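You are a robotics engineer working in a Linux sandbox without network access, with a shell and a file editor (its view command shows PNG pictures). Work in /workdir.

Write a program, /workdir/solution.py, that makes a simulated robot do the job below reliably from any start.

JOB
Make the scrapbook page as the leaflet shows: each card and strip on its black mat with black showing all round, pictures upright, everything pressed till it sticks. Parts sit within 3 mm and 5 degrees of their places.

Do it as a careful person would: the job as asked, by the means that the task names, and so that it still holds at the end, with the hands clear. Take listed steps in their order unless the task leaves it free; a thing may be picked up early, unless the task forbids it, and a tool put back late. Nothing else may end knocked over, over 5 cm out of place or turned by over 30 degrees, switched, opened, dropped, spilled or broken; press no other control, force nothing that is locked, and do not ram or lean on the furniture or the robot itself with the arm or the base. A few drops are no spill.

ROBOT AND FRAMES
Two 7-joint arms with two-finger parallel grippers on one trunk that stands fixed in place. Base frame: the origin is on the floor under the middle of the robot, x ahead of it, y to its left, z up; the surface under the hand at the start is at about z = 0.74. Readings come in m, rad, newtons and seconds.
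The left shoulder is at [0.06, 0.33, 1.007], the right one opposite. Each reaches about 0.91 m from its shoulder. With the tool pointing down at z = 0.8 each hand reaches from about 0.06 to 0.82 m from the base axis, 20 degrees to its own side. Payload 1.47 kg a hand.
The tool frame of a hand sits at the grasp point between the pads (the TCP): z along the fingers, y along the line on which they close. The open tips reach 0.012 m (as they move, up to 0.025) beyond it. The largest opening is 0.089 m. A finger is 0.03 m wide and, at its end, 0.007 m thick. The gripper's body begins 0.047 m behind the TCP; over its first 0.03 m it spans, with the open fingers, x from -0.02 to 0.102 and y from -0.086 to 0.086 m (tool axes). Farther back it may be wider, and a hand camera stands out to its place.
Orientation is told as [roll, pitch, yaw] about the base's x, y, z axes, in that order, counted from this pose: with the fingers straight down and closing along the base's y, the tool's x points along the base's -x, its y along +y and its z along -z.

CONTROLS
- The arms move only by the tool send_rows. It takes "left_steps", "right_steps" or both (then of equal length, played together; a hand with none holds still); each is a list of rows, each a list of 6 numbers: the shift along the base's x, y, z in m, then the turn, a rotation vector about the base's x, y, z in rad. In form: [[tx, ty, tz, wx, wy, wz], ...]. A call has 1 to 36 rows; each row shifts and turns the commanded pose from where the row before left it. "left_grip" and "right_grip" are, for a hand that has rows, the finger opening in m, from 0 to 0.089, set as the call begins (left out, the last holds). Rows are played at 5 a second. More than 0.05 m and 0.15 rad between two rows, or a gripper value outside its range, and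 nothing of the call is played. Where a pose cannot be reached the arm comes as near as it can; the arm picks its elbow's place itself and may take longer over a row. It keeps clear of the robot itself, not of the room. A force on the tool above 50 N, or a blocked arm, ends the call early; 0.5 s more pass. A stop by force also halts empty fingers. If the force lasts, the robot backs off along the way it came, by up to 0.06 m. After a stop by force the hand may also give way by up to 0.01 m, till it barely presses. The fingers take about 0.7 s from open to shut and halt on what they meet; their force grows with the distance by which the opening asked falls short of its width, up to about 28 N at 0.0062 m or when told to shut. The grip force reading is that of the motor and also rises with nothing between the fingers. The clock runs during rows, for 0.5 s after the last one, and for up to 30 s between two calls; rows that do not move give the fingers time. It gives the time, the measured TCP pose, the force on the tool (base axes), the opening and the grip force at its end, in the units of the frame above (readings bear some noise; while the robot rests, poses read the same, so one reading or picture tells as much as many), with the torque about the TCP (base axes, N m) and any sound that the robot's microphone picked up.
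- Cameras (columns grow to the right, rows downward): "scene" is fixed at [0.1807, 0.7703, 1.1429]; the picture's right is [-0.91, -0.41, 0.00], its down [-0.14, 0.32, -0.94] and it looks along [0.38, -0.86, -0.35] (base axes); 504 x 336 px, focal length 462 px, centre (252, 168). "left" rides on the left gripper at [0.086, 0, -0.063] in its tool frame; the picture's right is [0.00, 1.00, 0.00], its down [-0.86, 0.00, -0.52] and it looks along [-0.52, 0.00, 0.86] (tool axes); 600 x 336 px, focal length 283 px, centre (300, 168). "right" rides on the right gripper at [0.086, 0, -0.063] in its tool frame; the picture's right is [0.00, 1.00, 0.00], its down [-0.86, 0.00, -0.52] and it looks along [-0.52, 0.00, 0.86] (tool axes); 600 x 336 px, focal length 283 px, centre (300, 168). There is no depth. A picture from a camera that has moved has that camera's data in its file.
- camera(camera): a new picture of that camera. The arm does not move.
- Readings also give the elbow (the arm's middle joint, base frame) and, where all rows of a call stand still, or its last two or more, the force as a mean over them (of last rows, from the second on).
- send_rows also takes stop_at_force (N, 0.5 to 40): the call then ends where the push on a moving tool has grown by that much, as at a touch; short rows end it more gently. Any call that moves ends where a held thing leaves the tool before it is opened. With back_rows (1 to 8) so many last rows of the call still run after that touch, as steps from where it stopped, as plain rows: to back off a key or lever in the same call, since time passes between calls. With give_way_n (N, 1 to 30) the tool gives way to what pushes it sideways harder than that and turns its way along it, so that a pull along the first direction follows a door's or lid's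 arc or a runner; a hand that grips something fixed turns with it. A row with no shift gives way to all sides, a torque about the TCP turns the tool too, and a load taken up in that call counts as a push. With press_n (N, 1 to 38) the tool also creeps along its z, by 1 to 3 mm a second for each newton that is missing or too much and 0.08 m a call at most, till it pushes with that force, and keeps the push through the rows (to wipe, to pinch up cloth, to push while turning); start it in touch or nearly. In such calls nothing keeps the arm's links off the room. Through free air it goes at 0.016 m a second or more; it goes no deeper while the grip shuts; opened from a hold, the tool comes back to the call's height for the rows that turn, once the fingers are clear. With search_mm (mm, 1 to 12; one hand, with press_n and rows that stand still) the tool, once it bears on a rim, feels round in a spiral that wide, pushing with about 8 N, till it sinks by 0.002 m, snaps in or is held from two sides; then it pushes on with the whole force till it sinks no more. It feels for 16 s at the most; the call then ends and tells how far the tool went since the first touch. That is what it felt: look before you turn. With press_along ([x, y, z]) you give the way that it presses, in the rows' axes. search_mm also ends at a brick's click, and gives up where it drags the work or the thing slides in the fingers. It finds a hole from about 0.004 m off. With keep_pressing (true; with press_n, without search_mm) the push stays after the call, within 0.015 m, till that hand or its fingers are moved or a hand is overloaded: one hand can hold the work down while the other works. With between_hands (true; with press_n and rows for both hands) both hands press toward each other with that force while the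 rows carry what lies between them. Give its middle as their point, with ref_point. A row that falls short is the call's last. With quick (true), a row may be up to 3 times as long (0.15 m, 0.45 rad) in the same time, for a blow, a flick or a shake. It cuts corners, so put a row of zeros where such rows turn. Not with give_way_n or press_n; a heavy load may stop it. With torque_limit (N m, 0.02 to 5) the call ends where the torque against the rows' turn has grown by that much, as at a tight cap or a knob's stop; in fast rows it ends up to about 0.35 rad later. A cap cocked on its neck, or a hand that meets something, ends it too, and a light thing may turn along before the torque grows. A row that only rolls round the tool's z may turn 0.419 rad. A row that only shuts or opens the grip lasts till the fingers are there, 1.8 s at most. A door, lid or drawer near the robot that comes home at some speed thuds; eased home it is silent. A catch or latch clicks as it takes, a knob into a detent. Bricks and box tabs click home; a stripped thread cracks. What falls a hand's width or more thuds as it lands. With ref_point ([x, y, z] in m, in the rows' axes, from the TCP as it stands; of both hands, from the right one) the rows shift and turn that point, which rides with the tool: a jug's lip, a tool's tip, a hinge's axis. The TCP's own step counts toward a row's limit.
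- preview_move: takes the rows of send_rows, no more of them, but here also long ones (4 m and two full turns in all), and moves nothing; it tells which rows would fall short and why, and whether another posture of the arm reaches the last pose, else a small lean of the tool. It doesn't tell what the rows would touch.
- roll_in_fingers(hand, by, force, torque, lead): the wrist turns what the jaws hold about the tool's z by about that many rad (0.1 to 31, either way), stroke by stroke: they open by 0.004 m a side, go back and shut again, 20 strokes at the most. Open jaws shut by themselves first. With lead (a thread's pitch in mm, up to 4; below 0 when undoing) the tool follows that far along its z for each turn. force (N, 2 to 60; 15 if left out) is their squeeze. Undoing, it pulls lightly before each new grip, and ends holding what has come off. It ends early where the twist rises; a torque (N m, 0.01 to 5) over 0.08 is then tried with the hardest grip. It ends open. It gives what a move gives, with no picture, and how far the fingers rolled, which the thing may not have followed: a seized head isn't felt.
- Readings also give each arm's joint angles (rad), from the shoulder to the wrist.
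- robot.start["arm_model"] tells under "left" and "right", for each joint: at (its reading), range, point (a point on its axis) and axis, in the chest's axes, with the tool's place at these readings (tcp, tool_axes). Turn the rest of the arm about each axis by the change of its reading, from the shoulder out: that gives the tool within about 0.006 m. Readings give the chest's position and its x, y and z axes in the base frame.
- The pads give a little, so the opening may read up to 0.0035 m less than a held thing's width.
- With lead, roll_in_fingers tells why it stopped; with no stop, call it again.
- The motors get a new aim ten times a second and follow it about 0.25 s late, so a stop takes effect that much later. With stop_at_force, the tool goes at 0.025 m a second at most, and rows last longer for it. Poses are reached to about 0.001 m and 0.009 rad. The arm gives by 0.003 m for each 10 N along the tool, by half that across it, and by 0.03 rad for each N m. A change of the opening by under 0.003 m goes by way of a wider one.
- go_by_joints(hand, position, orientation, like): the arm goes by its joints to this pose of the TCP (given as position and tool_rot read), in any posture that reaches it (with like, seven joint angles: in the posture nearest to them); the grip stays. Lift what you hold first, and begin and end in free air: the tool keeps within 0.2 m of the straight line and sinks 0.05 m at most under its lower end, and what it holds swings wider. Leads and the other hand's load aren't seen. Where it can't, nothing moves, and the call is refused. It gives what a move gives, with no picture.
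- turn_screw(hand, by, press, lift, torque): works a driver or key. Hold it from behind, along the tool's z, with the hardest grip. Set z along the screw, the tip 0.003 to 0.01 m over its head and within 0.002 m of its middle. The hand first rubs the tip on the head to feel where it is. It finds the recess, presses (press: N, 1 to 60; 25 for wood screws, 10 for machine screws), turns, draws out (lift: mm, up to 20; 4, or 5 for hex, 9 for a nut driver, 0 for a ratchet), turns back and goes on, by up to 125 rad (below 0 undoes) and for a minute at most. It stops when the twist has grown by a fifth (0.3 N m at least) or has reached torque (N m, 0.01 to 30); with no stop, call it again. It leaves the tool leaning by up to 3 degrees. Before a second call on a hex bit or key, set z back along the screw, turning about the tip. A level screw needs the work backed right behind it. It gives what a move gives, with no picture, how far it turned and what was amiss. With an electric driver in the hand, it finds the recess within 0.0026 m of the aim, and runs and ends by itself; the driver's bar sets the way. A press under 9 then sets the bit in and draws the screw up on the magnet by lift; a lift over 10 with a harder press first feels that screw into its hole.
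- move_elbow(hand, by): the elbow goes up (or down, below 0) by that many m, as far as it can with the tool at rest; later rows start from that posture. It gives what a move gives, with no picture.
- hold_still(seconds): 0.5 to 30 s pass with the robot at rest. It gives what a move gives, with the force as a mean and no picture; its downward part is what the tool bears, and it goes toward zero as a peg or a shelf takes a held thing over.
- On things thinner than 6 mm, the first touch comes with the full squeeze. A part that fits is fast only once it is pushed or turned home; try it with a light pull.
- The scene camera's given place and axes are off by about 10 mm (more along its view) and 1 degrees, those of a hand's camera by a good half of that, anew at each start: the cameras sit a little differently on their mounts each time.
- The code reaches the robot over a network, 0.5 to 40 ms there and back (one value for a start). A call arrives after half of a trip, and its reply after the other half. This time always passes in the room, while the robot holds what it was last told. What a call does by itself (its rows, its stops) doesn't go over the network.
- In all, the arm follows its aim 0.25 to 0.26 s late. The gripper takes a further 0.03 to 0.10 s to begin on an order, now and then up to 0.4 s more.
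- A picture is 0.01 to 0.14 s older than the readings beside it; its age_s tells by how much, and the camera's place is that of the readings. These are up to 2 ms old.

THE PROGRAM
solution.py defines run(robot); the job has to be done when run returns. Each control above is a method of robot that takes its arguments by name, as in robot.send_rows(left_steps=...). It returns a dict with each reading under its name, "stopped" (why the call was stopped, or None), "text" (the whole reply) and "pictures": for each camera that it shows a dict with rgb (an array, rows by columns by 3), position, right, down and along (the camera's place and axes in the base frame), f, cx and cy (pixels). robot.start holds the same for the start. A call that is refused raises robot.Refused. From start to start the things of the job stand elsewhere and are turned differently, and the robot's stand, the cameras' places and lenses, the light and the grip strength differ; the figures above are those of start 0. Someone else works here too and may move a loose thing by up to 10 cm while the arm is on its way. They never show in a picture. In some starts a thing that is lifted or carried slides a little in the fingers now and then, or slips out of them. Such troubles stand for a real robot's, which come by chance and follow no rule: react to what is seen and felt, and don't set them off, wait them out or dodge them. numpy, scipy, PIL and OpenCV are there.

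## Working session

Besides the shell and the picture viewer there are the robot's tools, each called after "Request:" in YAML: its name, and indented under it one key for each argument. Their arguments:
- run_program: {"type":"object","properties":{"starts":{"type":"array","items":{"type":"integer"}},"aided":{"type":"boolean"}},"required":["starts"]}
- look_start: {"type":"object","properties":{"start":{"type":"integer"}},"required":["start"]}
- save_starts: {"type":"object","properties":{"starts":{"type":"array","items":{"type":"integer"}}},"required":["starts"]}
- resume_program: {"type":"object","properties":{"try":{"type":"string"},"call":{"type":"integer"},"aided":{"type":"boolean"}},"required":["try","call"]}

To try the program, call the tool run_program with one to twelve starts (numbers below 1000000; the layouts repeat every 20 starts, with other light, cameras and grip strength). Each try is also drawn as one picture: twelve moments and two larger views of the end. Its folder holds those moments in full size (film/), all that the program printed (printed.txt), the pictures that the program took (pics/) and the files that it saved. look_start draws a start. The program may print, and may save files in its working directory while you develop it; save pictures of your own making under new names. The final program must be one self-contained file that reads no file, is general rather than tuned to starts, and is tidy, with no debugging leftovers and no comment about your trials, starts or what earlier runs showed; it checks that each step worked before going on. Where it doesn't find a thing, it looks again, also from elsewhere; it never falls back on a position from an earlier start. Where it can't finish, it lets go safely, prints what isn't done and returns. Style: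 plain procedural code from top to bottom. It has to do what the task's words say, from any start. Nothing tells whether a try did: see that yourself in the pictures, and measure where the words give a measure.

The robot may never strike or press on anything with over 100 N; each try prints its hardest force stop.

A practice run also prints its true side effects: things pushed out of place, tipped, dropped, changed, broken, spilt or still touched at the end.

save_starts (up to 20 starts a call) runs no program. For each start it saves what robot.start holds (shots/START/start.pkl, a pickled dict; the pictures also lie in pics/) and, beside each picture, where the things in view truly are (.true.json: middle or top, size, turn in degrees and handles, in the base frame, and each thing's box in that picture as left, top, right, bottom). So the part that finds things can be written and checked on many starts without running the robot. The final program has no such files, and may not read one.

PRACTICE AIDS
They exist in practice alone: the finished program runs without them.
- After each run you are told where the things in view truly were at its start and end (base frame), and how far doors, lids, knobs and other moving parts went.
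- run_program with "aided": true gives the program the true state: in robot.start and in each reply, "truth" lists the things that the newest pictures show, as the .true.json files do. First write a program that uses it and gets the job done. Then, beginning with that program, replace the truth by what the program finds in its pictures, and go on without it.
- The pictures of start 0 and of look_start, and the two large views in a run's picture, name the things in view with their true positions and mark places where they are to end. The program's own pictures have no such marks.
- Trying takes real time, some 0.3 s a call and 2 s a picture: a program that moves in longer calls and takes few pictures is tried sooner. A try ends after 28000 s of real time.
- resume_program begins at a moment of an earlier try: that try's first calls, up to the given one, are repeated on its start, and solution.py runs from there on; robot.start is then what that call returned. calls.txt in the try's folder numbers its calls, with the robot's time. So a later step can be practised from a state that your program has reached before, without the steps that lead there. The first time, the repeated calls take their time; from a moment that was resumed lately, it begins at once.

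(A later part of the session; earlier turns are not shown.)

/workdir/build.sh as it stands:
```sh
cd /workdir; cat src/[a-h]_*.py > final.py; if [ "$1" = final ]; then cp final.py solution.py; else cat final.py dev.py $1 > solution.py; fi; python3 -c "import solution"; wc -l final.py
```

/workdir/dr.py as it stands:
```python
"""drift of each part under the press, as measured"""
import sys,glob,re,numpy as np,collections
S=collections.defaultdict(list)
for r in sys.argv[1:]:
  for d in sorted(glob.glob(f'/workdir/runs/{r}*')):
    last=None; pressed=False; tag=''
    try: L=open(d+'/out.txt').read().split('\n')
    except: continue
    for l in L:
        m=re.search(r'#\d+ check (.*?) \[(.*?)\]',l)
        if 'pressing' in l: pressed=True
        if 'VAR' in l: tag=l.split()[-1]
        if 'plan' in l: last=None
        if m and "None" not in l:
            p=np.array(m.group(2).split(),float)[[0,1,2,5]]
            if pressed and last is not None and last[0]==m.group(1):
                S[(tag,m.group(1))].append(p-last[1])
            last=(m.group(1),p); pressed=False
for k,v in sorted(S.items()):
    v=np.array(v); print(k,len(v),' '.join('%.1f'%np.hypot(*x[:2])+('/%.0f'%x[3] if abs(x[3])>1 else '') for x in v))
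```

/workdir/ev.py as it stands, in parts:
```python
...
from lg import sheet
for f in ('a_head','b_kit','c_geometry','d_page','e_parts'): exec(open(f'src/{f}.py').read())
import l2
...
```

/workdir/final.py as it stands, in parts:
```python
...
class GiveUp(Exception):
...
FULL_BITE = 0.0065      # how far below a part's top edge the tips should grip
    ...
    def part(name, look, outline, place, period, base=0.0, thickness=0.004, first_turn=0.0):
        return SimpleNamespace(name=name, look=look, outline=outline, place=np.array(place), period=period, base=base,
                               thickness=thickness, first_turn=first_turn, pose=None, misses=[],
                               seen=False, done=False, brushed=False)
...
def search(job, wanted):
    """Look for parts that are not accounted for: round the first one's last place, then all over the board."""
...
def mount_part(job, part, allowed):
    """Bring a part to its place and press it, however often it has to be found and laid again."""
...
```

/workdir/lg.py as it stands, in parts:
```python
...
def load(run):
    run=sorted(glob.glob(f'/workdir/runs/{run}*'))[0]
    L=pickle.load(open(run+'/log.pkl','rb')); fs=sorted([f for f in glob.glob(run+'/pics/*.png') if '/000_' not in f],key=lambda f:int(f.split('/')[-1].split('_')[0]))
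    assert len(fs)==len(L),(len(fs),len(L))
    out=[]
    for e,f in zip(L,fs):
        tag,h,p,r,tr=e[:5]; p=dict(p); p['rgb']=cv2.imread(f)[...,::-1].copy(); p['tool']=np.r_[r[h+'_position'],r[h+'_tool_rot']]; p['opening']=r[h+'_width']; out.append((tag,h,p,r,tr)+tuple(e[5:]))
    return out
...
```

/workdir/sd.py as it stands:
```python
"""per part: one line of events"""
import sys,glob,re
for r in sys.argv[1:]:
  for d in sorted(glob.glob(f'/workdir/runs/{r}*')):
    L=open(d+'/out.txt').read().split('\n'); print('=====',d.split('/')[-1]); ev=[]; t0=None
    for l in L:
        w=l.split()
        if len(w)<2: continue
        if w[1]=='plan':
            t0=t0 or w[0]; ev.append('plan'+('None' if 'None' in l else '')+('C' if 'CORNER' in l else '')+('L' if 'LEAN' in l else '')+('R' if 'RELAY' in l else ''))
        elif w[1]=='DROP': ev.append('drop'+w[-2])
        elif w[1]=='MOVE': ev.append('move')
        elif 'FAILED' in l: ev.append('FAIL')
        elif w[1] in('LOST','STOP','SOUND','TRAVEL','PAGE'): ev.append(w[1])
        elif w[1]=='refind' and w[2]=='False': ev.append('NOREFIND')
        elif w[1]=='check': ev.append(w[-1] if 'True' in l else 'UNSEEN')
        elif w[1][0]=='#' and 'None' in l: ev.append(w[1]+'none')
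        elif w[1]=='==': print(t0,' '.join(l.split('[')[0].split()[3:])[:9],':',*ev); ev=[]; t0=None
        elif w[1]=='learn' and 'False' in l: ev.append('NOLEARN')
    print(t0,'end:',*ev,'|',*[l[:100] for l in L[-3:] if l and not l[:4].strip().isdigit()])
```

View /workdir/runs/042_start2/film.png

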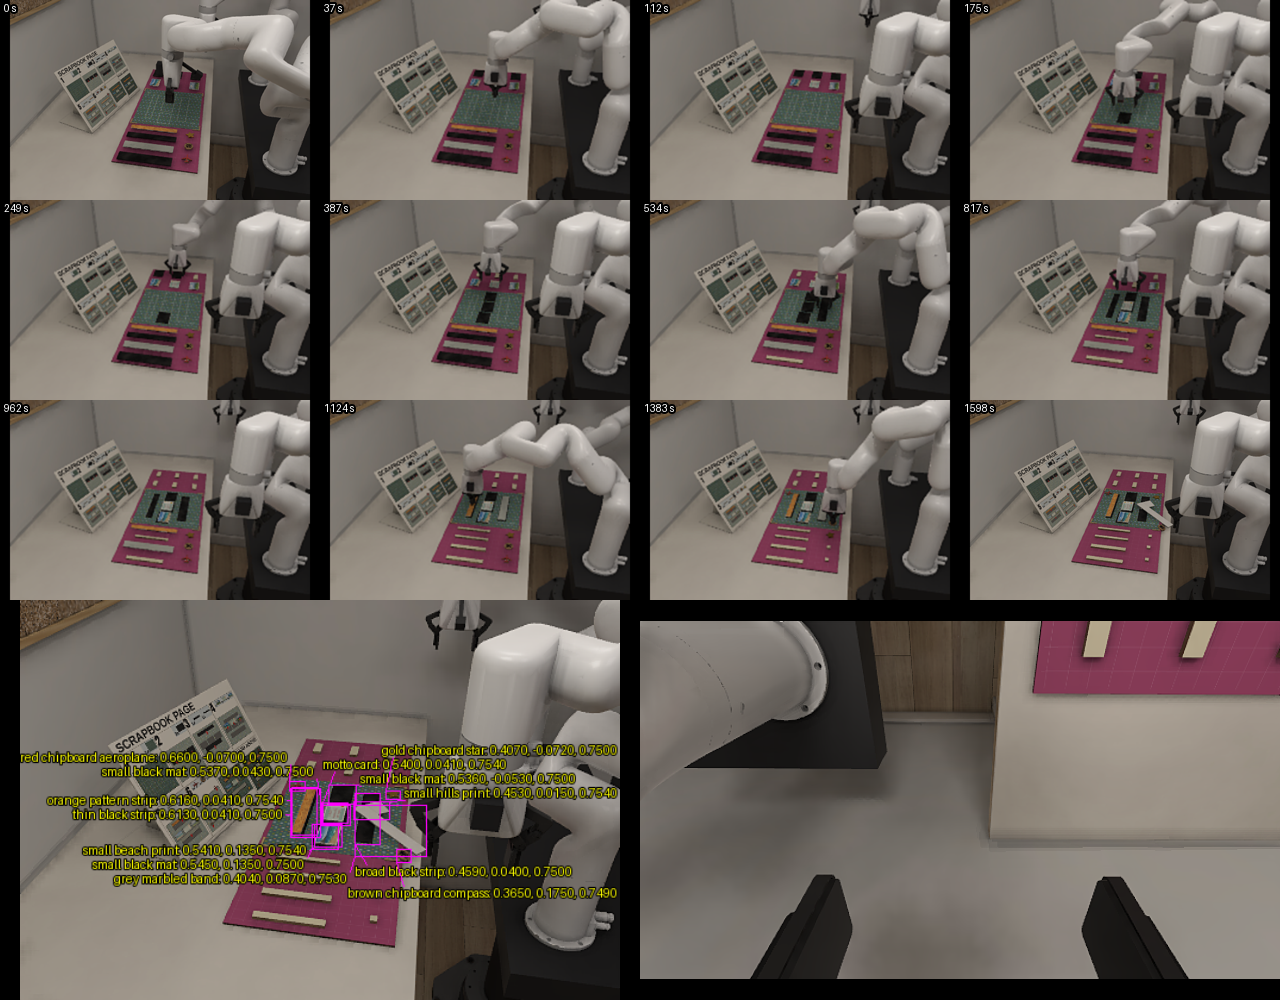

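```bash
cd /workdir && awk '$1>=772 && $1<=850' runs/042_start2/out.txt | cut -c1-170; echo ...; awk '$1>=1428 && $1<=1560' runs/042_start2/out.txt | cut -c1-170; echo; awk '$1>=845 && $1<=900' runs/042_start19/out.txt | cut -c1-170; awk '$1>=1184' runs/042_start19/out.txt | grep -E "plan|picked|carry|laid|#.*check" | cut -c1-170
```

```text
 772   #58 check beach print [ 9.9 94.2  4.1  0.1 -0.  -0.7] | [10. 94.  4. -1.]
 772  check beach print True off 0.7
 772  plan motto card right 64 cost 11.6 tips [   5.3 -218.     3.5    0.     0.   -89.8] 
 786   #60 inspect motto card [   5.3 -217.1    5.9    0.    -0.     0.1] | [   5. -218.    6.    0.]
 792    settle True  [-0.2 -0.5  0.7  0.3]
 798  picked 0.0508 23.9 [  0.8   0.  -20.1   0.2   0.2  90.1]
 803   #61 carry motto card [10.1  0.8 11.1  0.2 -0.2  0.1] | [11.  1. 11.  0.]
 805    settle True  [0.2 0.3 0.1 0.1]
 807    settle True  [-0.   0.2 -0.2  0.1]
 807  laid [10.3 -0.1  0.1] tip z 4.9 [0.4, -0.7, -0.1]
 811   #62 check motto card [10.8 14.9  4.9 -0.   0.  -0.1] | [11.  0.  4. -1.]
 811  check motto card True off 14.9
 811  plan motto card left 4 cost 11.0 tips [10.8 14.9  4.   0.   0.  89.9] 
 826   #64 inspect motto card [10.2  0.2  3.9 -0.   0.  -0.5] | [11.  0.  4. -1.]
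 826  PICK FAILED 0.0888 0.0 None
 834    touch True 0.0
 837    pressing [-2.1, 1.2, 16.7]
 842   #65 check motto card [10.6  0.1  3.9 -0.3 -0.  -0.4] | [10.  0.  4. -1.]
 842  check motto card True off 0.9
 842 == done motto card [ 0.6  0.1  0.   0.   0.  -0.4]
 849   #66 measure motto card [10.7 -0.1  4.3 -0.3  0.  -0.3] | [10.  0.  4. -1.]
...
1428   #113 check compass [-123.6  115.3   -0.    -0.     0.    -0.9] | [-124.  115.    0.   -1.]
1428  check compass True off 5.7
1428  plan star left 16 cost 8.8 tips [-121.2  205.9    2.4    0.     0.   161.9] 
1438   #115 inspect star [-121.2  205.     5.2   -0.     0.    -0. ] | [-120.9  204.     6.5    0. ]
1442    settle True  [-0.2  0.2  0.2 -0.5]
1448  picked 0.036 22.0 [   0.4    1.9  -23.     0.    -0.2 -162. ]
1452   #116 carry star [-124.1 -109.8    7.4    0.8    0.9    0.1] | [-123.9 -110.     8.5    0. ] tilt 2
1454    settle True  [-0.2 -0.2 -0.1  0.1]
1455    settle True  [ 0.3  0.1 -0.4 -0.3]
1455  laid [-124.2 -110.    -0.3] tip z 1.2 [0.4, -1.1, -0.7]
1460   #117 check star [-122.2 -107.9   -0.    -0.     0.     0.9] | [-122.9 -108.    -0.5    1. ]
1460  check star True off 3.4
1460  plan star right 28 cost 7.5 tips [-123.7 -106.8    0.     0.     0.  -125.1] 
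1474   #119 inspect star [-122.  -107.3   -1.2   -0.     0.     1.2] | [-122.9 -108.    -0.5    1. ]
1477    settle True  [ 0.4  0.3  0.1 -0. ]
1479  PICK FAILED 0.0423 0.8 None
1482  plan star right 22 cost 9.8 tips [-121.4 -109.1    0.     0.     0.  -160.8] 
1489   #121 inspect star [-121.5 -106.7    0.1   -0.1    0.1    1.2] | [-122.9 -108.     0.5    1. ]
1494    settle True  [ 0.4 -0.4  0.4  0.2]
1497  PICK FAILED 0.0426 0.0 None
1500  plan star right 16 cost 7.9 tips [-120.9 -104.9    0.     0.     0.   163.2] 
1508   #123 inspect star [-121.  -106.9    0.7   -0.1    0.1    1.1] | [-122.9 -108.     0.5    1. ]
1511    settle True  [ 0.1 -0.  -0.5 -0.3]
1518  picked 0.0362 22.2 [   0.1    1.9  -23.8    0.1    0.1 -162.1]
1521   #124 carry star [-123.4 -111.7    6.9   -0.    -0.5    0.2] | [-124.9 -111.     6.5    0. ]
1523    settle True  [ 0.3 -0.4  0.3  0.2]
1525    settle True  [ 0.4 -0.1 -0.6 -0.4]
1525  laid [-124.3 -109.9   -0.4] tip z 0.4 [-0.4, 0.0, 0.1]
1530   #125 check star [-125.  -109.5    0.    -0.     0.    -0.5] | [-124.9 -109.    -0.5   -1. ]
1530  check star True off 1.4
1541    touch True -0.2
1544    pressing [-0.3, -2.0, 16.2]
1548   #126 check star [-125.1 -109.6   -0.     0.     0.    -0.5] | [-124.9 -109.    -0.5   -1. ]
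1548  check star True off 1.5
1548 == done star [-1.1  0.4  0.   0.   0.  -0.5]

 845   #66 check motto card [10.3  0.5  4.2  0.1  0.   0.1] | [10.  0.  4.  0.]
 845  check motto card True off 0.6
 845  plan hills print right 64 cost 10.0 tips [-105.7 -218.4    5.     0.     0.   -89.9] 
 858   #68 inspect hills print [-106.4 -217.8    5.8    0.1    0.1   -0. ] | [-105. -218.    6.    0.]
 861    settle True  [ 0.  -0.4 -0.6  0.1]
 866  picked 0.0511 22.2 [  0.8   0.  -21.   -0.1   0.4  90. ]
 868    STOP stopped in row 5 (right hand): the held thing left the tool; [  -0.4 -104.6   48.9    0.     0.   -90.1]
 868  LOST [  -0.4 -105.4   -0.1] tip z 26.0 [0.2, 0.2, 0.1]
 874  refind True [380.8  89.3 748.1   0.    0.    0.3]
 883   #70 search hills print [ -17.6 -122.1    6.2    0.1    0.    -6.4] | [ -17. -123.    4.   -6.]
 883  plan hills print left 4 cost 10.1 tips [ -17.6 -122.1    4.     0.     0.    83.6] 
 893   #72 inspect hills print [ -17.4 -122.5    4.    -0.     0.    -6.5] | [ -17. -123.    4.   -6.]
 897    settle True  [-0.5 -0.1  0.4  0.2]
1184   #94 check orange strip [85.5  0.2  4.1  0.  -0.   0.3] | [86.  0.  4.  0.]
1184  plan aeroplane left 22 cost 12.3 tips [-119.7  344.7    4.1    0.     0.     0.3] 
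1198   #96 inspect aeroplane [-120.5  344.9    5.3    0.    -0.1   -0.2] | [-120.   345.     6.5    0. ]
1207  picked 0.0419 19.4 [  0.1   0.1 -21.8  -0.4  -0.2   0.1]
1222   #97 carry aeroplane [ 131.1 -114.6   10.6   -0.1   -1.7    0.5] | [ 128.  -115.    13.5    0. ] tilt 1
1229  laid [ 127.3 -114.8    0. ] tip z 1.8 [-0.2, 0.1, -0.8]
1234   #98 check aeroplane [ 124.5 -114.9   -0.1   -0.    -0.    -0.5] | [ 125.  -115.    -0.5   -1. ]
1234  check aeroplane True off 2.8
1234  plan aeroplane right 22 cost 9.6 tips [ 124.5 -115.    -0.     0.     0.    -0.5] 
1246   #100 inspect aeroplane [ 123.5 -115.8    0.6   -0.     0.1   -0.8] | [ 125.  -115.    -0.5   -1. ]
1258  picked 0.0421 22.7 [ -0.3   0.1 -23.3  -0.    0.1   0.1]
1261   #101 carry aeroplane [ 127.1 -114.1    7.    -0.7    1.    -0.2] | [ 128.  -115.     6.5    0. ]
1267  laid [ 126.6 -114.2   -0.2] tip z 1.1 [-0.3, 1.5, -0.1]
1272   #102 check aeroplane [ 127.6 -114.     0.    -0.    -0.     0.5] | [ 128.  -114.    -0.5    0. ]
1272  check aeroplane True off 1.2
1295   #103 check aeroplane [ 128.2 -113.9   -0.4   -0.    -0.    -0. ] | [ 128.  -114.    -0.5    0. ]
1295  check aeroplane True off 1.4
1295 == done aeroplane [ 1.2  0.7  0.   0.   0.  -0. ]
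1308   #104 measure aeroplane [ 127.8 -113.6    0.    -0.    -0.     0.4] | [ 128.  -114.    -0.5    0. ]
1324   #105 measure aeroplane [ 127.7 -112.9    0.1   -0.    -0.     0.1] | [ 129.  -113.    -0.5    0. ]
DRAG aeroplane          right room 1.9  PAGE 1.1  part on page 0.7  (finger 2.2, z 1.6 1.8, F [ 0.3 -4.2 -0.1])
1332   #106 check aeroplane [ 128.2 -112.6   -0.3   -0.     0.     0. ] | [ 129.  -113.    -0.5    0. ]
1332  check aeroplane True off 2.3
1332  plan compass left 22 cost 7.9 tips [-120.8  275.5    2.1    0.     0.  -180. ] 
1355  picked 0.0361 22.8 [   0.1    0.   -21.5   -0.2   -0.4 -179.9]
1360   #109 carry compass [-123.5  111.6    8.9    0.5    1.2   -0.5] | [-123.  111.    9.    0.]
1369  laid [-124.4  110.2    0. ] tip z 1.4 [1.0, 0.8, 0.0]
1374   #110 check compass [-128.4  108.9    0.1   -0.    -0.    11.3] | [-128.  108.    0.   11.]
1374  plan compass left 16 cost 7.5 tips [-128.4  108.9    0.     0.     0.   161.3] 
1391  picked 0.0357 22.1 [   0.9    0.   -24.6   -0.     0.1 -149.8]
1394   #113 carry compass [-122.9  110.6    5.7    1.4   -0.8   -1.2] | [-123.  110.    6.   -1.]
1397  laid [-124.2  110.     0.2] tip z 1.9 [-0.3, 0.6, 0.1]
1402   #114 check compass [-124.4  109.8   -0.    -0.     0.    -0.3] | [-124.  109.    0.    0.]
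1420   #115 check compass [-124.4  109.7    0.    -0.     0.    -0.3] | [-124.  109.    0.    0.]
1454   #118 check compass [-124.2  108.6    0.     0.    -0.    -0.6] | [-124.  108.    0.   -1.]
1454  plan star left 16 cost 7.7 tips [-120.4  206.5    2.3    0.     0.   161.6] 
1475  picked 0.0359 22.7 [   0.1    1.9  -23.1   -0.1    0.2 -162.1]
1481   #121 carry star [-124.2 -110.3    7.1    0.1    0.2   -0.6] | [-121.9 -111.     8.5    0. ]
1486  laid [-123.9 -110.    -0. ] tip z 1.2 [0.8, 0.5, -0.1]
1491   #122 check star [-121.8 -108.4   -0.    -0.     0.     0.1] | [-120.9 -108.    -0.5    0. ]
1491  plan star right 28 cost 6.8 tips [-123.3 -107.3    0.     0.     0.  -125.9] 
1516  picked 0.0364 22.3 [  0.5   1.9 -25.   -0.1   0.  125.9]
1519   #125 carry star [-123.5 -110.6    5.9   -0.1    0.1   -0.2] | [-122.9 -110.     6.5    0. ]
1522  laid [-124.  -109.6    0.2] tip z 1.6 [0.4, -0.2, -0.4]
1528   #126 check star [-124.1 -109.3   -0.    -0.     0.     0.5] | [-123.9 -110.    -0.5    1. ]
1546   #127 check star [-124.  -109.4   -0.    -0.    -0.     0.7] | [-123.9 -109.    -0.5    1. ]
1580   #130 check star [-124.  -109.2    0.     0.    -0.     1.1] | [-124.9 -109.    -0.5    1. ]
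```

```bash
cd /workdir && cat > rel.py <<'EOF'
"""shift of each part between laying and checking, in the tool's axes"""
import sys,glob,re,numpy as np,collections
S=collections.defaultdict(list)
A=lambda s:np.array(s.split(),float)
for r in sys.argv[1:]:
  for d in sorted(glob.glob(f'/workdir/runs/{r}*')):
    try: L=open(d+'/out.txt').read().split('\n')
    except: continue
    laid=None; tag=''
    for l in L:
        if 'VAR' in l: tag=l.split()[-1]
        m=re.search(r'picked \S+ (\S+) \[(.*?)\]',l)
        if m: F=float(m.group(1)); held=A(m.group(2))
        m=re.search(r'laid \[(.*?)\] tip z (\S+)',l)
        if m: laid=A(m.group(1)); tz=float(m.group(2))
        m=re.search(r'#\d+ check (.*?) \[(.*?)\]',l)
        if m and laid is not None and 'None' not in l:
            p=A(m.group(2)); a=np.radians(laid[2]-held[5]); dd=p[:2]-laid[:2]
            S[tag,m.group(1)].append('%s:%.1f,%.1f(z%.1f h%.1f)'%(d.split('/')[-1].replace('_start','.')[1:],dd@[np.cos(a),np.sin(a)],dd@[-np.sin(a),np.cos(a)],tz,held[2])) if len(m.group(1).split())==1 else S[tag,'big'].append('%.1f'%np.hypot(*dd))
            laid=None
for k,v in S.items(): print(k,*v)
EOF
python3 rel.py 029 03 04
```

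```text
('', 'big') 0.5 0.9 0.0 1.6 0.5 0.3 1.0 0.5 0.7 0.8 0.2 0.4 1.2 0.8 0.3 0.4 0.3 0.2 1.2 0.3 0.4 0.4 0.6 0.2 0.2 0.6 0.6 0.5 0.7 0.6 0.2 0.4 0.1 1.0 0.2 0.3 0.4 0.4 0.8 0.3 0.1 0.2 1.3 0.4 0.2 0.7 1.0 0.9 0.4 0.8 0.1 0.9 14.6 0.9 0.7 0.6 0.1 0.6 0.1 0.4 0.5 0.3 0.4 0.5 0.2 0.3 0.4 2.0 0.4 1.8 0.4 0.4 0.3 0.1 1.1 0.4 0.6 0.5 1.0 1.0 0.4 0.4 0.2 14.4 0.5 0.4 0.4 0.4 0.8 0.4 0.2 0.3 0.7 0.6 0.3 0.4 0.4 0.5 0.6 1.4 0.8 0.3 0.4 0.3 0.4 0.5 0.6 1.0 0.6 0.8 0.2 0.9 0.1 0.5 0.5 0.3 0.4 0.4 1.6 0.3 0.5 0.4 0.3 15.0 0.2 0.2 0.7
('', 'aeroplane') 32.12:0.0,-0.5(z1.7 h-23.0) 32.3:0.7,0.1(z0.6 h-22.5) 32.8:-1.5,0.1(z1.4 h-22.8) 37.10:0.1,0.3(z6.0 h-27.3) 37.10:0.3,0.0(z1.0 h-23.8) 37.10:-0.4,0.5(z1.6 h-24.4) 37.3:0.5,-0.4(z7.3 h-23.6) 38.1:-0.1,0.1(z0.6 h-24.5) 38.1:-0.1,-0.2(z1.2 h-24.3) 38.6:0.0,0.0(z1.1 h-24.8) 38.6:0.1,-0.4(z1.7 h-24.2) 38.6:0.2,0.2(z1.8 h-24.7) 42.19:-2.8,-0.1(z1.8 h-21.8) 42.19:1.0,0.2(z1.1 h-23.3) 42.2:0.0,0.1(z6.9 h-23.9)
('', 'compass') 32.12:-0.1,0.2(z1.4 h-23.2) 32.8:0.9,0.9(z1.9 h-21.5) 37.10:-2.9,2.6(z1.7 h-22.2) 37.10:-0.3,0.2(z1.0 h-25.0) 37.3:-0.2,-0.2(z2.2 h-24.0) 38.1:1.2,-0.3(z1.1 h-21.6) 38.1:-0.2,-0.1(z2.3 h-24.7) 38.6:0.3,0.7(z1.7 h-24.4) 42.19:4.0,1.3(z1.4 h-21.5) 42.19:0.1,0.3(z1.9 h-24.6) 42.2:-0.9,-5.2(z1.3 h-22.0) 42.2:-0.0,0.2(z1.8 h-24.8)
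('', 'star') 32.12:-0.9,0.0(z1.5 h-24.6) 32.8:-1.0,2.5(z0.6 h-23.1) 32.8:0.3,-0.0(z0.9 h-24.8) 37.10:0.5,0.4(z0.4 h-24.1) 37.3:1.0,2.5(z1.4 h-22.4) 37.3:2.2,-0.2(z3.9 h-24.9) 38.1:0.7,0.4(z0.9 h-24.1) 38.6:-0.6,0.4(z1.4 h-24.7) 42.19:-1.5,-2.2(z1.2 h-23.1) 42.19:-0.2,-0.3(z1.6 h-25.0) 42.2:-1.2,-2.6(z1.2 h-23.0) 42.2:0.8,-0.2(z0.4 h-23.8)
```

```bash
cd /workdir && cat > ed.py <<'EOF'
def sub(path, old, new):
    path = {'a':'a_head','b':'b_kit','c':'c_geometry','d':'d_page','e':'e_parts','f':'f_arms','g':'g_plan','h':'h_job'}[path]
    path = '/workdir/src/%s.py' % path
    s = open(path).read(); assert s.count(old) == 1, (path, old, s.count(old)); open(path, 'w').write(s.replace(old, new))
EOF
python3 - <<'EOF'
from ed import sub
sub('g', '''    frame = frame + out * (((edges - frame[:3]) @ out[:3]).min() - FULL_BITE)
''', '''    # A small part is flicked aside when it is let go from tips that reach below it.
    bite = FULL_BITE if len(part.outline) == 4 else part.thickness
    frame = frame + out * (((edges - frame[:3]) @ out[:3]).min() - bite)
''')
sub('g', "bite=FULL_BITE - blocked, grounded=grounded)", "bite=bite - blocked, blocked=blocked, grounded=grounded)")
sub('g', "2 * (FULL_BITE - grip.bite)", "2 * grip.blocked")
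sub('h', "mount_part(job, part, 0.0018)", "mount_part(job, part, 0.002)")
sub('h', "limit + 0.0004", "limit + 0.0003")
EOF
grep -n "grounded" src/*.py; sh build.sh
```

```text
src/g_plan.py:78:    grounded = blocked > 0 and finger_soles(tips, hold.width)[:, 2].min() < 0.001
src/g_plan.py:79:    return SimpleNamespace(tips=tips, out=out, bite=bite - blocked, blocked=blocked, grounded=grounded)
src/h_job.py:168:        glide(job, hand, goal - grip.out * 0.002 * grip.grounded, 0.001, stop_at_force=2)
1151 final.py
```

```bash
cd /workdir && python3 - <<'EOF'
from ed import sub
sub('g', "grounded = blocked > 0 and finger_soles", "grounded = finger_soles")
EOF
sh build.sh
```

```text
1151 final.py
```

Request:
run_program:
  starts: [20,23,25,34,37,38]
  aided: true

```text
start 20: the program ran to its end; ended at 1166 s after 807 calls; force stops 0; side effects: none; picture: runs/043_start20/film.png
truly, at the start (base frame, m): thin black strip middle [0.62, 0.185, 0.756], turned 0.0 degrees; orange pattern strip middle [0.62, 0.13, 0.756], turned 0.0 degrees; small black mat middle [0.695, -0.392, 0.756], turned -90.0 degrees; small beach print middle [0.695, -0.278, 0.756], turned -90.0 degrees; small black mat middle [0.585, -0.392, 0.756], turned -90.0 degrees; motto card middle [0.585, -0.278, 0.756], turned -90.0 degrees; small black mat middle [0.475, -0.392, 0.756], turned -90.0 degrees; small hills print middle [0.475, -0.278, 0.756], turned -90.0 degrees; broad black strip middle [0.62, 0.314, 0.756], turned 0.0 degrees; grey marbled band middle [0.62, 0.246, 0.756], turned 0.0 degrees; gold chipboard star middle [0.462, 0.145, 0.757], turned -90.0 degrees; brown chipboard compass middle [0.46, 0.215, 0.756], turned -90.0 degrees; red chipboard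 aeroplane middle [0.46, 0.285, 0.757], turned -90.0 degrees; polka-dot album page middle [0.58, -0.06, 0.747], turned -90.0 degrees; pink project board middle [0.58, -0.06, 0.747], turned -90.0 degrees
truly, at the end (base frame, m): thin black strip middle [0.667, -0.059, 0.75], turned -90.0 degrees; orange pattern strip middle [0.667, -0.059, 0.754], turned -90.0 degrees; small black mat middle [0.591, -0.152, 0.75], turned -90.0 degrees; small beach print middle [0.591, 0.034, 0.754], turned -90.0 degrees; small black mat middle [0.591, 0.035, 0.75], turned -90.0 degrees; motto card middle [0.591, -0.059, 0.754], turned -90.0 degrees; small black mat middle [0.591, -0.059, 0.75], turned -89.0 degrees; small hills print middle [0.591, -0.154, 0.754], turned -90.0 degrees; broad black strip middle [0.512, -0.059, 0.75], turned -90.0 degrees; grey marbled band middle [0.511, -0.059, 0.754], turned -90.0 degrees; gold chipboard star middle [0.458, -0.17, 0.751], turned -90.0 degrees; brown chipboard compass middle [0.457, 0.05, 0.75], turned -90.0 degrees; red chipboard aeroplane middle [0.708, -0.173, 0.75], turned -90.0 degrees
The page is finished.

start 23: the program ran to its end; ended at 1070 s after 744 calls; force stops 0; side effects: none; picture: runs/043_start23/film.png
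truly, at the start (base frame, m): thin black strip middle [0.62, 0.285, 0.756], turned 0.0 degrees; orange pattern strip middle [0.62, 0.23, 0.756], turned 0.0 degrees; small black mat middle [0.695, -0.292, 0.756], turned -90.0 degrees; small beach print middle [0.695, -0.178, 0.756], turned -90.0 degrees; small black mat middle [0.585, -0.292, 0.756], turned -90.0 degrees; motto card middle [0.585, -0.178, 0.756], turned -90.0 degrees; small black mat middle [0.475, -0.292, 0.756], turned -90.0 degrees; small hills print middle [0.475, -0.178, 0.756], turned -90.0 degrees; broad black strip middle [0.62, 0.414, 0.756], turned 0.0 degrees; grey marbled band middle [0.62, 0.346, 0.756], turned 0.0 degrees; gold chipboard star middle [0.462, 0.245, 0.757], turned -90.0 degrees; brown chipboard compass middle [0.46, 0.315, 0.756], turned -90.0 degrees; red chipboard aeroplane middle [0.46, 0.385, 0.757], turned -90.0 degrees; polka-dot album page middle [0.58, 0.04, 0.747], turned -90.0 degrees; pink project board middle [0.58, 0.04, 0.747], turned -90.0 degrees
truly, at the end (base frame, m): thin black strip middle [0.667, 0.04, 0.75], turned -90.0 degrees; orange pattern strip middle [0.667, 0.04, 0.754], turned -90.0 degrees; small black mat middle [0.591, -0.054, 0.75], turned -89.0 degrees; small beach print middle [0.591, 0.134, 0.754], turned -90.0 degrees; small black mat middle [0.591, 0.04, 0.75], turned -90.0 degrees; motto card middle [0.591, 0.04, 0.754], turned -90.0 degrees; small black mat middle [0.591, 0.134, 0.75], turned -90.0 degrees; small hills print middle [0.591, -0.054, 0.754], turned -89.0 degrees; broad black strip middle [0.511, 0.04, 0.75], turned -90.0 degrees; grey marbled band middle [0.511, 0.04, 0.754], turned -90.0 degrees; gold chipboard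 star middle [0.458, -0.07, 0.75], turned -91.0 degrees; brown chipboard compass middle [0.457, 0.15, 0.75], turned -91.0 degrees; red chipboard aeroplane middle [0.708, -0.075, 0.75], turned -89.0 degrees
The page is finished.

start 25: the program ran to its end; ended at 1040 s after 732 calls; force stops 0; side effects: none; picture: runs/043_start25/film.png
truly, at the start (base frame, m): thin black strip middle [0.57, 0.285, 0.756], turned 0.0 degrees; orange pattern strip middle [0.57, 0.23, 0.756], turned 0.0 degrees; small black mat middle [0.645, -0.292, 0.756], turned -90.0 degrees; small beach print middle [0.645, -0.178, 0.756], turned -90.0 degrees; small black mat middle [0.535, -0.292, 0.756], turned -90.0 degrees; motto card middle [0.535, -0.178, 0.756], turned -90.0 degrees; small black mat middle [0.425, -0.292, 0.756], turned -90.0 degrees; small hills print middle [0.425, -0.178, 0.756], turned -90.0 degrees; broad black strip middle [0.57, 0.414, 0.756], turned 0.0 degrees; grey marbled band middle [0.57, 0.346, 0.756], turned 0.0 degrees; gold chipboard star middle [0.412, 0.245, 0.757], turned -90.0 degrees; brown chipboard compass middle [0.41, 0.315, 0.756], turned -90.0 degrees; red chipboard aeroplane middle [0.41, 0.385, 0.757], turned -90.0 degrees; polka-dot album page middle [0.53, 0.04, 0.747], turned -90.0 degrees; pink project board middle [0.53, 0.04, 0.747], turned -90.0 degrees
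truly, at the end (base frame, m): thin black strip middle [0.617, 0.039, 0.75], turned -90.0 degrees; orange pattern strip middle [0.617, 0.039, 0.754], turned -90.0 degrees; small black mat middle [0.541, -0.055, 0.75], turned -89.0 degrees; small beach print middle [0.541, 0.134, 0.754], turned -89.0 degrees; small black mat middle [0.541, 0.134, 0.75], turned -90.0 degrees; motto card middle [0.541, 0.039, 0.754], turned -89.0 degrees; small black mat middle [0.541, 0.04, 0.75], turned -90.0 degrees; small hills print middle [0.541, -0.054, 0.754], turned -90.0 degrees; broad black strip middle [0.461, 0.04, 0.75], turned -90.0 degrees; grey marbled band middle [0.46, 0.039, 0.754], turned -90.0 degrees; gold chipboard star middle [0.411, -0.071, 0.75], turned -90.0 degrees; brown chipboard compass middle [0.407, 0.15, 0.75], turned -92.0 degrees; red chipboard aeroplane middle [0.658, -0.075, 0.75], turned -90.0 degrees
The page is finished.

start 34: the program ran to its end; ended at 1289 s after 886 calls; force stops 0; side effects: none; picture: runs/043_start34/film.png
truly, at the start (base frame, m): thin black strip middle [0.62, 0.185, 0.756], turned 0.0 degrees; orange pattern strip middle [0.62, 0.13, 0.756], turned 0.0 degrees; small black mat middle [0.695, -0.392, 0.756], turned -90.0 degrees; small beach print middle [0.695, -0.278, 0.756], turned -90.0 degrees; small black mat middle [0.585, -0.392, 0.756], turned -90.0 degrees; motto card middle [0.585, -0.278, 0.756], turned -90.0 degrees; small black mat middle [0.475, -0.392, 0.756], turned -90.0 degrees; small hills print middle [0.475, -0.278, 0.756], turned -90.0 degrees; broad black strip middle [0.62, 0.314, 0.756], turned 0.0 degrees; grey marbled band middle [0.62, 0.246, 0.756],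 turned 0.0 degrees; gold chipboard star middle [0.462, 0.145, 0.757], turned -90.0 degrees; brown chipboard compass middle [0.46, 0.215, 0.756], turned -90.0 degrees; red chipboard aeroplane middle [0.46, 0.285, 0.757], turned -90.0 degrees; polka-dot album page middle [0.58, -0.06, 0.747], turned -90.0 degrees; pink project board middle [0.58, -0.06, 0.747], turned -90.0 degrees
truly, at the end (base frame, m): small beach print middle [0.591, 0.033, 0.754], turned -91.0 degrees; small black mat middle [0.591, 0.034, 0.75], turned -90.0 degrees; motto card middle [0.591, -0.06, 0.754], turned -90.0 degrees; small black mat middle [0.591, -0.059, 0.75], turned -90.0 degrees; broad black strip middle [0.511, -0.06, 0.75], turned -90.0 degrees; grey marbled band middle [0.511, -0.059, 0.754], turned -90.0 degrees; gold chipboard star middle [0.459, -0.169, 0.751], turned -89.0 degrees; brown chipboard compass middle [0.457, 0.05, 0.75], turned -91.0 degrees
The page is finished.

start 37: the program ran to its end; ended at 1046 s after 713 calls; force stops 0; side effects: none; picture: runs/043_start37/film.png
truly, at the start (base frame, m): thin black strip middle [0.57, 0.185, 0.756], turned 0.0 degrees; orange pattern strip middle [0.57, 0.13, 0.756], turned 0.0 degrees; small black mat middle [0.645, -0.392, 0.756], turned -90.0 degrees; small beach print middle [0.645, -0.278, 0.756], turned -90.0 degrees; small black mat middle [0.535, -0.392, 0.756], turned -90.0 degrees; motto card middle [0.535, -0.278, 0.756], turned -90.0 degrees; small black mat middle [0.425, -0.392, 0.756], turned -90.0 degrees; small hills print middle [0.425, -0.278, 0.756], turned -90.0 degrees; broad black strip middle [0.57, 0.314, 0.756], turned 0.0 degrees; grey marbled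 band middle [0.57, 0.246, 0.756], turned 0.0 degrees; gold chipboard star middle [0.412, 0.145, 0.757], turned -90.0 degrees; brown chipboard compass middle [0.41, 0.215, 0.756], turned -90.0 degrees; red chipboard aeroplane middle [0.41, 0.285, 0.757], turned -90.0 degrees; polka-dot album page middle [0.53, -0.06, 0.747], turned -90.0 degrees; pink project board middle [0.53, -0.06, 0.747], turned -90.0 degrees
truly, at the end (base frame, m): thin black strip middle [0.617, -0.061, 0.75], turned -90.0 degrees; orange pattern strip middle [0.617, -0.06, 0.754], turned -90.0 degrees; small black mat middle [0.541, -0.154, 0.75], turned -89.0 degrees; small beach print middle [0.542, 0.033, 0.754], turned -90.0 degrees; small black mat middle [0.542, 0.035, 0.75], turned -90.0 degrees; motto card middle [0.541, -0.06, 0.754], turned -89.0 degrees; small black mat middle [0.541, -0.06, 0.75], turned -89.0 degrees; small hills print middle [0.54, -0.154, 0.754], turned -90.0 degrees; broad black strip middle [0.461, -0.06, 0.75], turned -90.0 degrees; grey marbled band middle [0.461, -0.06, 0.754], turned -90.0 degrees; gold chipboard star middle [0.409, -0.17, 0.75], turned -89.0 degrees; brown chipboard compass middle [0.407, 0.05, 0.75], turned -90.0 degrees; red chipboard aeroplane middle [0.658, -0.175, 0.75], turned -90.0 degrees
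The page is finished.

start 38: the program ran to its end; ended at 1137 s after 810 calls; force stops 0; side effects: none; picture: runs/043_start38/film.png
truly, at the start (base frame, m): thin black strip middle [0.62, 0.235, 0.756], turned 0.0 degrees; orange pattern strip middle [0.62, 0.18, 0.756], turned 0.0 degrees; small black mat middle [0.695, -0.342, 0.756], turned -90.0 degrees; small beach print middle [0.695, -0.228, 0.756], turned -90.0 degrees; small black mat middle [0.585, -0.342, 0.756], turned -90.0 degrees; motto card middle [0.585, -0.228, 0.756], turned -90.0 degrees; small black mat middle [0.475, -0.342, 0.756], turned -90.0 degrees; small hills print middle [0.475, -0.228, 0.756], turned -90.0 degrees; broad black strip middle [0.62, 0.364, 0.756], turned 0.0 degrees; grey marbled band middle [0.62, 0.296, 0.756], turned 0.0 degrees; gold chipboard star middle [0.462, 0.195, 0.757], turned -90.0 degrees; brown chipboard compass middle [0.46, 0.265, 0.756], turned -90.0 degrees; red chipboard aeroplane middle [0.46, 0.335, 0.757], turned -90.0 degrees; polka-dot album page middle [0.58, -0.01, 0.747], turned -90.0 degrees; pink project board middle [0.58, -0.01, 0.747], turned -90.0 degrees
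truly, at the end (base frame, m): thin black strip middle [0.667, -0.01, 0.75], turned -90.0 degrees; orange pattern strip middle [0.667, -0.009, 0.754], turned -90.0 degrees; small black mat middle [0.591, -0.103, 0.75], turned -89.0 degrees; small beach print middle [0.591, 0.084, 0.754], turned -90.0 degrees; small black mat middle [0.59, 0.085, 0.75], turned -89.0 degrees; motto card middle [0.591, -0.009, 0.754], turned -89.0 degrees; small black mat middle [0.591, -0.009, 0.75], turned -89.0 degrees; small hills print middle [0.591, -0.103, 0.754], turned -89.0 degrees; broad black strip middle [0.511, -0.009, 0.75], turned -90.0 degrees; grey marbled band middle [0.511, -0.009, 0.754], turned -90.0 degrees; gold chipboard star middle [0.459, -0.119, 0.75], turned -90.0 degrees; brown chipboard compass middle [0.456, 0.101, 0.75], turned -91.0 degrees; red chipboard aeroplane middle [0.708, -0.124, 0.751], turned -90.0 degrees
The page is finished.
```

```bash
cd /workdir && python3 sd.py 043; python3 rel.py 043; python3 dr.py 043
```

```text
===== 043_start20
124 left mat : plan 0.5 0.7
191 middle ma : plan 0.9 1.0
247 right mat : plan 0.9 0.7
300 broad bla : plan 2.3 plan 1.2 1.2
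438 thin blac : plan 1.0 1.2
550 beach pri : plan 0.7 0.8
602 motto car : plan 1.2 1.3
654 hills pri : plan 0.9 0.8
706 grey band : plan 1.2 1.3
794 orange st : plan 0.8 0.7
884 aeroplane : planC TRAVEL FAIL planC TRAVEL FAIL planR 301.8 plan 0.7 0.5
998 compass : plan 1.1 1.3
1056 star : plan 1.5 1.6
None end: 0.7 1.2 0.9 1.3 0.7 0.8 1.3 1.7 | The page is finished.
===== 043_start23
125 left mat : plan 0.6 0.7
179 middle ma : plan 0.7 0.7
232 right mat : plan PAGE NOREFIND 0.9 0.8
307 broad bla : plan 0.2 0.2
400 thin blac : plan 0.3 0.3
490 beach pri : plan 1.0 0.9
550 motto car : plan 0.6 0.7
604 hills pri : plan 1.4 1.4
657 grey band : plan 0.8 0.8
750 orange st : plan 1.3 1.3
838 aeroplane : planC 0.7 0.8
902 compass : plan 0.9 1.0
958 star : plan 1.3 1.3
None end: 0.9 0.7 1.5 0.8 1.3 0.8 0.9 1.3 | The page is finished.
===== 043_start25
126 left mat : plan 0.2 0.1
182 middle ma : plan 0.5 0.5
238 right mat : plan 0.9 1.0
294 broad bla : plan 1.6 1.6
383 thin blac : plan 0.7 0.7
472 beach pri : plan 0.6 0.7
530 motto car : plan 0.8 0.8
586 hills pri : plan 0.9 0.9
637 grey band : plan 1.6 1.5
732 orange st : plan 0.8 0.8
822 aeroplane : planC 0.6 TRAVEL 0.9
879 compass : plan 1.1 1.6
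932 star : plan 1.9 1.7
None end: 0.6 0.8 0.9 1.5 0.7 0.9 1.4 1.8 | The page is finished.
===== 043_start34
128 left mat : plan 0.3 0.4
187 middle ma : plan 0.5 0.5
238 right mat : plan STOP LOST planL 0.2 0.0
321 broad bla : plan 0.6 0.6
416 thin blac : plan 1.1 1.4
531 beach pri : plan 1.0 1.0
586 motto car : plan 0.5 0.6
643 hills pri : plan 0.7 0.6
696 grey band : plan 1.1 1.2
790 orange st : plan 1.1 1.1
883 aeroplane : planC TRAVEL FAIL planC TRAVEL FAIL planR STOP LOST plan 1.4 #73none #74none UNSEEN 17.1 plan 1.1 1.4
1090 compass : plan 1.3 1.3
1153 star : plan 5.1 plan 1.1 1.2
None end: 1.1 0.5 0.7 1.1 1.1 1.2 1.2 1.2 | The page is finished.
===== 043_start37
126 left mat : plan 1.5 1.3
186 middle ma : plan 1.0 0.9
237 right mat : plan 0.7 0.5
285 broad bla : plan 0.3 0.3
372 thin blac : plan 0.7 0.7
462 beach pri : plan 1.0 0.9
518 motto car : plan 1.0 1.1
571 hills pri : plan STOP LOST plan 1.1 1.1
657 grey band : plan 0.6 0.8
744 orange st : plan 0.8 0.9
830 aeroplane : plan 0.4 0.6
889 compass : plan 0.5 0.6
942 star : plan 0.7 0.8
None end: 1.1 1.1 1.0 0.5 1.0 0.6 0.5 0.8 | The page is finished.
===== 043_start38
127 left mat : plan 1.4 1.6
183 middle ma : plan 1.0 0.9
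240 right mat : plan 0.8 0.7
296 broad bla : plan 0.6 0.6
384 thin blac : plan 0.8 1.1
483 beach pri : plan 1.0 0.9
539 motto car : plan 1.0 1.1
592 hills pri : plan 0.8 0.8
648 grey band : plan 1.1 1.2
738 orange st : plan 1.4 1.4
833 aeroplane : planC 1.2 0.8
903 compass : plan 2.2 plan 2.4 plan 1.1 1.2
1022 star : plan 0.5 0.4
None end: 1.2 0.8 0.9 1.1 1.4 0.8 1.1 0.5 | The page is finished.
('', 'big') 0.4 0.5 0.5 1.4 0.4 0.4 0.5 0.5 0.2 0.6 0.3 0.1 0.6 0.5 0.4 0.2 0.2 0.5 0.4 0.4 0.4 0.1 0.4 0.5 1.1 0.4 0.2 0.3 0.2 0.4 0.2 0.1 0.1 0.3 1.9 0.3 0.3 0.1 0.2 0.1 0.1 0.5 0.5 0.3 0.7 0.1 0.8 0.1 0.5 0.0 0.5 0.3 0.7 0.2 0.3 0.5 0.2 0.2 0.2 0.4 0.4
('', 'aeroplane') 43.20:0.0,0.0(z1.7 h-24.6) 43.20:-0.5,-0.1(z1.7 h-24.4) 43.23:-0.1,-0.1(z6.6 h-25.9) 43.25:0.2,0.3(z6.4 h-24.5) 43.34:0.5,1.0(z0.6 h-23.8) 43.34:0.1,-0.1(z1.8 h-23.6) 43.37:-0.2,0.1(z1.8 h-24.3) 43.38:0.4,0.8(z6.5 h-25.0)
('', 'compass') 43.20:0.2,0.7(z1.1 h-24.8) 43.23:-0.1,0.1(z1.5 h-24.6) 43.25:0.1,-0.0(z2.0 h-25.4) 43.34:0.0,0.4(z2.2 h-24.4) 43.37:0.0,0.0(z1.0 h-25.1) 43.38:-1.2,0.3(z1.3 h-24.0) 43.38:-1.8,-0.2(z2.5 h-26.0) 43.38:0.2,0.0(z1.2 h-24.0)
('', 'star') 43.20:1.6,0.0(z1.4 h-24.3) 43.23:0.5,-0.3(z2.2 h-25.7) 43.25:-1.1,0.4(z1.9 h-25.1) 43.34:-4.6,0.7(z1.1 h-24.0) 43.34:-0.7,-0.3(z1.8 h-25.7) 43.37:-0.6,-0.1(z1.4 h-24.0) 43.38:0.0,0.0(z1.4 h-23.6)
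('', 'beach print') 6 0.0 0.0 0.1 0.1 0.1 0.1
('', 'broad black strip') 6 0.1 0.1 0.1 0.0 0.1 0.0
('', 'compass') 6 0.1 0.0 0.2 0.1 0.0 0.0
('', 'grey band') 6 0.0 0.1 0.1 0.1 0.2 0.1
('', 'hills print') 6 0.2 0.0 0.1 0.1 0.0 0.1
('', 'left mat') 6 0.2 0.1 0.1 0.3 0.3 0.2
('', 'middle mat') 6 0.2 0.2 0.1 0.1 0.2 0.2
('', 'motto card') 6 0.1 0.0 0.0 0.1 0.1 0.1
('', 'orange strip') 6 0.1 0.0 0.1 0.0 0.1 0.1
('', 'right mat') 6 0.2 0.1 0.2 0.2 0.3 0.1
('', 'star') 6 0.3 0.1 0.1 0.1 0.1 0.2
('', 'thin black strip') 6 0.1 0.0 0.0 0.3 0.1 0.4
```

```bash
cd /workdir && ls start0 start0/pics shots/0 shots/0/pics; python3 -c "
import json
d=json.load(open('shots/0/pics/000_left.true.json'))
print(type(d), d if isinstance(d,dict) and len(str(d))<100 else '')
for t in (d if isinstance(d,list) else d.get('things',d)): print(t)
" | cut -c1-330; ls v pics | head -60
```

```text
shots/0:
pics
start.pkl

shots/0/pics:
000_left.json
000_left.png
000_left.true.json
000_right.json
000_right.png
000_right.true.json
000_scene.json
000_scene.png
000_scene.true.json

start0:
pics

start0/pics:
000_left.json
000_left.png
000_right.json
000_right.png
000_scene.json
000_scene.png
<class 'dict'> 
{'name': 'thin black strip', 'centre': [0.62, 0.185, 0.756], 'size': [0.211, 0.03, 0.004], 'yaw': 0.0, 'tilt': 0, 'foot_top_z': [0.754, 0.758], 'box': [268, 155, 291, 256]}
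{'name': 'orange pattern strip', 'centre': [0.62, 0.13, 0.756], 'size': [0.204, 0.023, 0.004], 'yaw': 0.0, 'tilt': 0, 'foot_top_z': [0.754, 0.758], 'box': [233, 157, 260, 255]}
{'name': 'small black mat', 'centre': [0.695, -0.392, 0.756], 'size': [0.083, 0.058, 0.004], 'yaw': -90.0, 'tilt': 0, 'foot_top_z': [0.754, 0.758]}
{'name': 'small beach print', 'centre': [0.695, -0.278, 0.756], 'size': [0.076, 0.051, 0.004], 'yaw': -90.0, 'tilt': 0, 'foot_top_z': [0.754, 0.758], 'box': [0, 233, 52, 255]}
{'name': 'small black mat', 'centre': [0.585, -0.392, 0.756], 'size': [0.083, 0.058, 0.004], 'yaw': -90.0, 'tilt': 0, 'foot_top_z': [0.754, 0.758]}
{'name': 'motto card', 'centre': [0.585, -0.278, 0.756], 'size': [0.076, 0.051, 0.004], 'yaw': -90.0, 'tilt': 0, 'foot_top_z': [0.754, 0.758], 'box': [0, 181, 21, 208]}
{'name': 'small black mat', 'centre': [0.475, -0.392, 0.756], 'size': [0.083, 0.058, 0.004], 'yaw': -90.0, 'tilt': 0, 'foot_top_z': [0.754, 0.758]}
{'name': 'small hills print', 'centre': [0.475, -0.278, 0.756], 'size': [0.076, 0.051, 0.004], 'yaw': -90.0, 'tilt': 0, 'foot_top_z': [0.754, 0.758]}
{'name': 'broad black strip', 'centre': [0.62, 0.314, 0.756], 'size': [0.211, 0.042, 0.004], 'yaw': 0.0, 'tilt': 0, 'foot_top_z': [0.754, 0.758], 'box': [341, 154, 381, 256]}
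{'name': 'grey marbled band', 'centre': [0.62, 0.246, 0.756], 'size': [0.204, 0.035, 0.004], 'yaw': 0.0, 'tilt': 0, 'foot_top_z': [0.754, 0.758], 'box': [307, 157, 332, 255]}
{'name': 'gold chipboard star', 'centre': [0.462, 0.145, 0.757], 'size': [0.038, 0.036, 0.005], 'yaw': -90.0, 'tilt': 0, 'foot_top_z': [0.754, 0.759], 'box': [234, 108, 262, 134]}
{'name': 'brown chipboard compass', 'centre': [0.46, 0.215, 0.756], 'size': [0.036, 0.036, 0.004], 'yaw': -90.0, 'tilt': 0, 'foot_top_z': [0.754, 0.758], 'box': [286, 107, 312, 133]}
{'name': 'red chipboard aeroplane', 'centre': [0.46, 0.285, 0.757], 'size': [0.042, 0.039, 0.005], 'yaw': -90.0, 'tilt': 0, 'foot_top_z': [0.754, 0.759], 'box': [335, 105, 367, 134]}
{'name': 'polka-dot album page', 'centre': [0.58, -0.06, 0.747], 'size': [0.305, 0.305, 0.002], 'yaw': -90.0, 'tilt': 0, 'foot_top_z': [0.746, 0.748], 'box': [0, 95, 234, 255]}
{'name': 'pink project board', 'centre': [0.58, -0.06, 0.747], 'size': [0.8, 0.33, 0.014], 'yaw': -90.0, 'tilt': 0, 'foot_top_z': [0.74, 0.754], 'box': [0, 84, 394, 259]}
{'name': 'scrapbook page leaflet', 'centre': [0.896, -0.152, 0.873], 'size': [0.42, 0.193, 0.265], 'yaw': -83.0, 'tilt': 0, 'foot_top_z': [0.74, 1.005], 'box': [0, 268, 237, 336]}
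pics:

v:
a.png
all_left0.png
all_left1.png
all_right0.png
all_right1.png
all_scene0.png
all_scene1.png
b.png
left.png
right.png
scene.png
```

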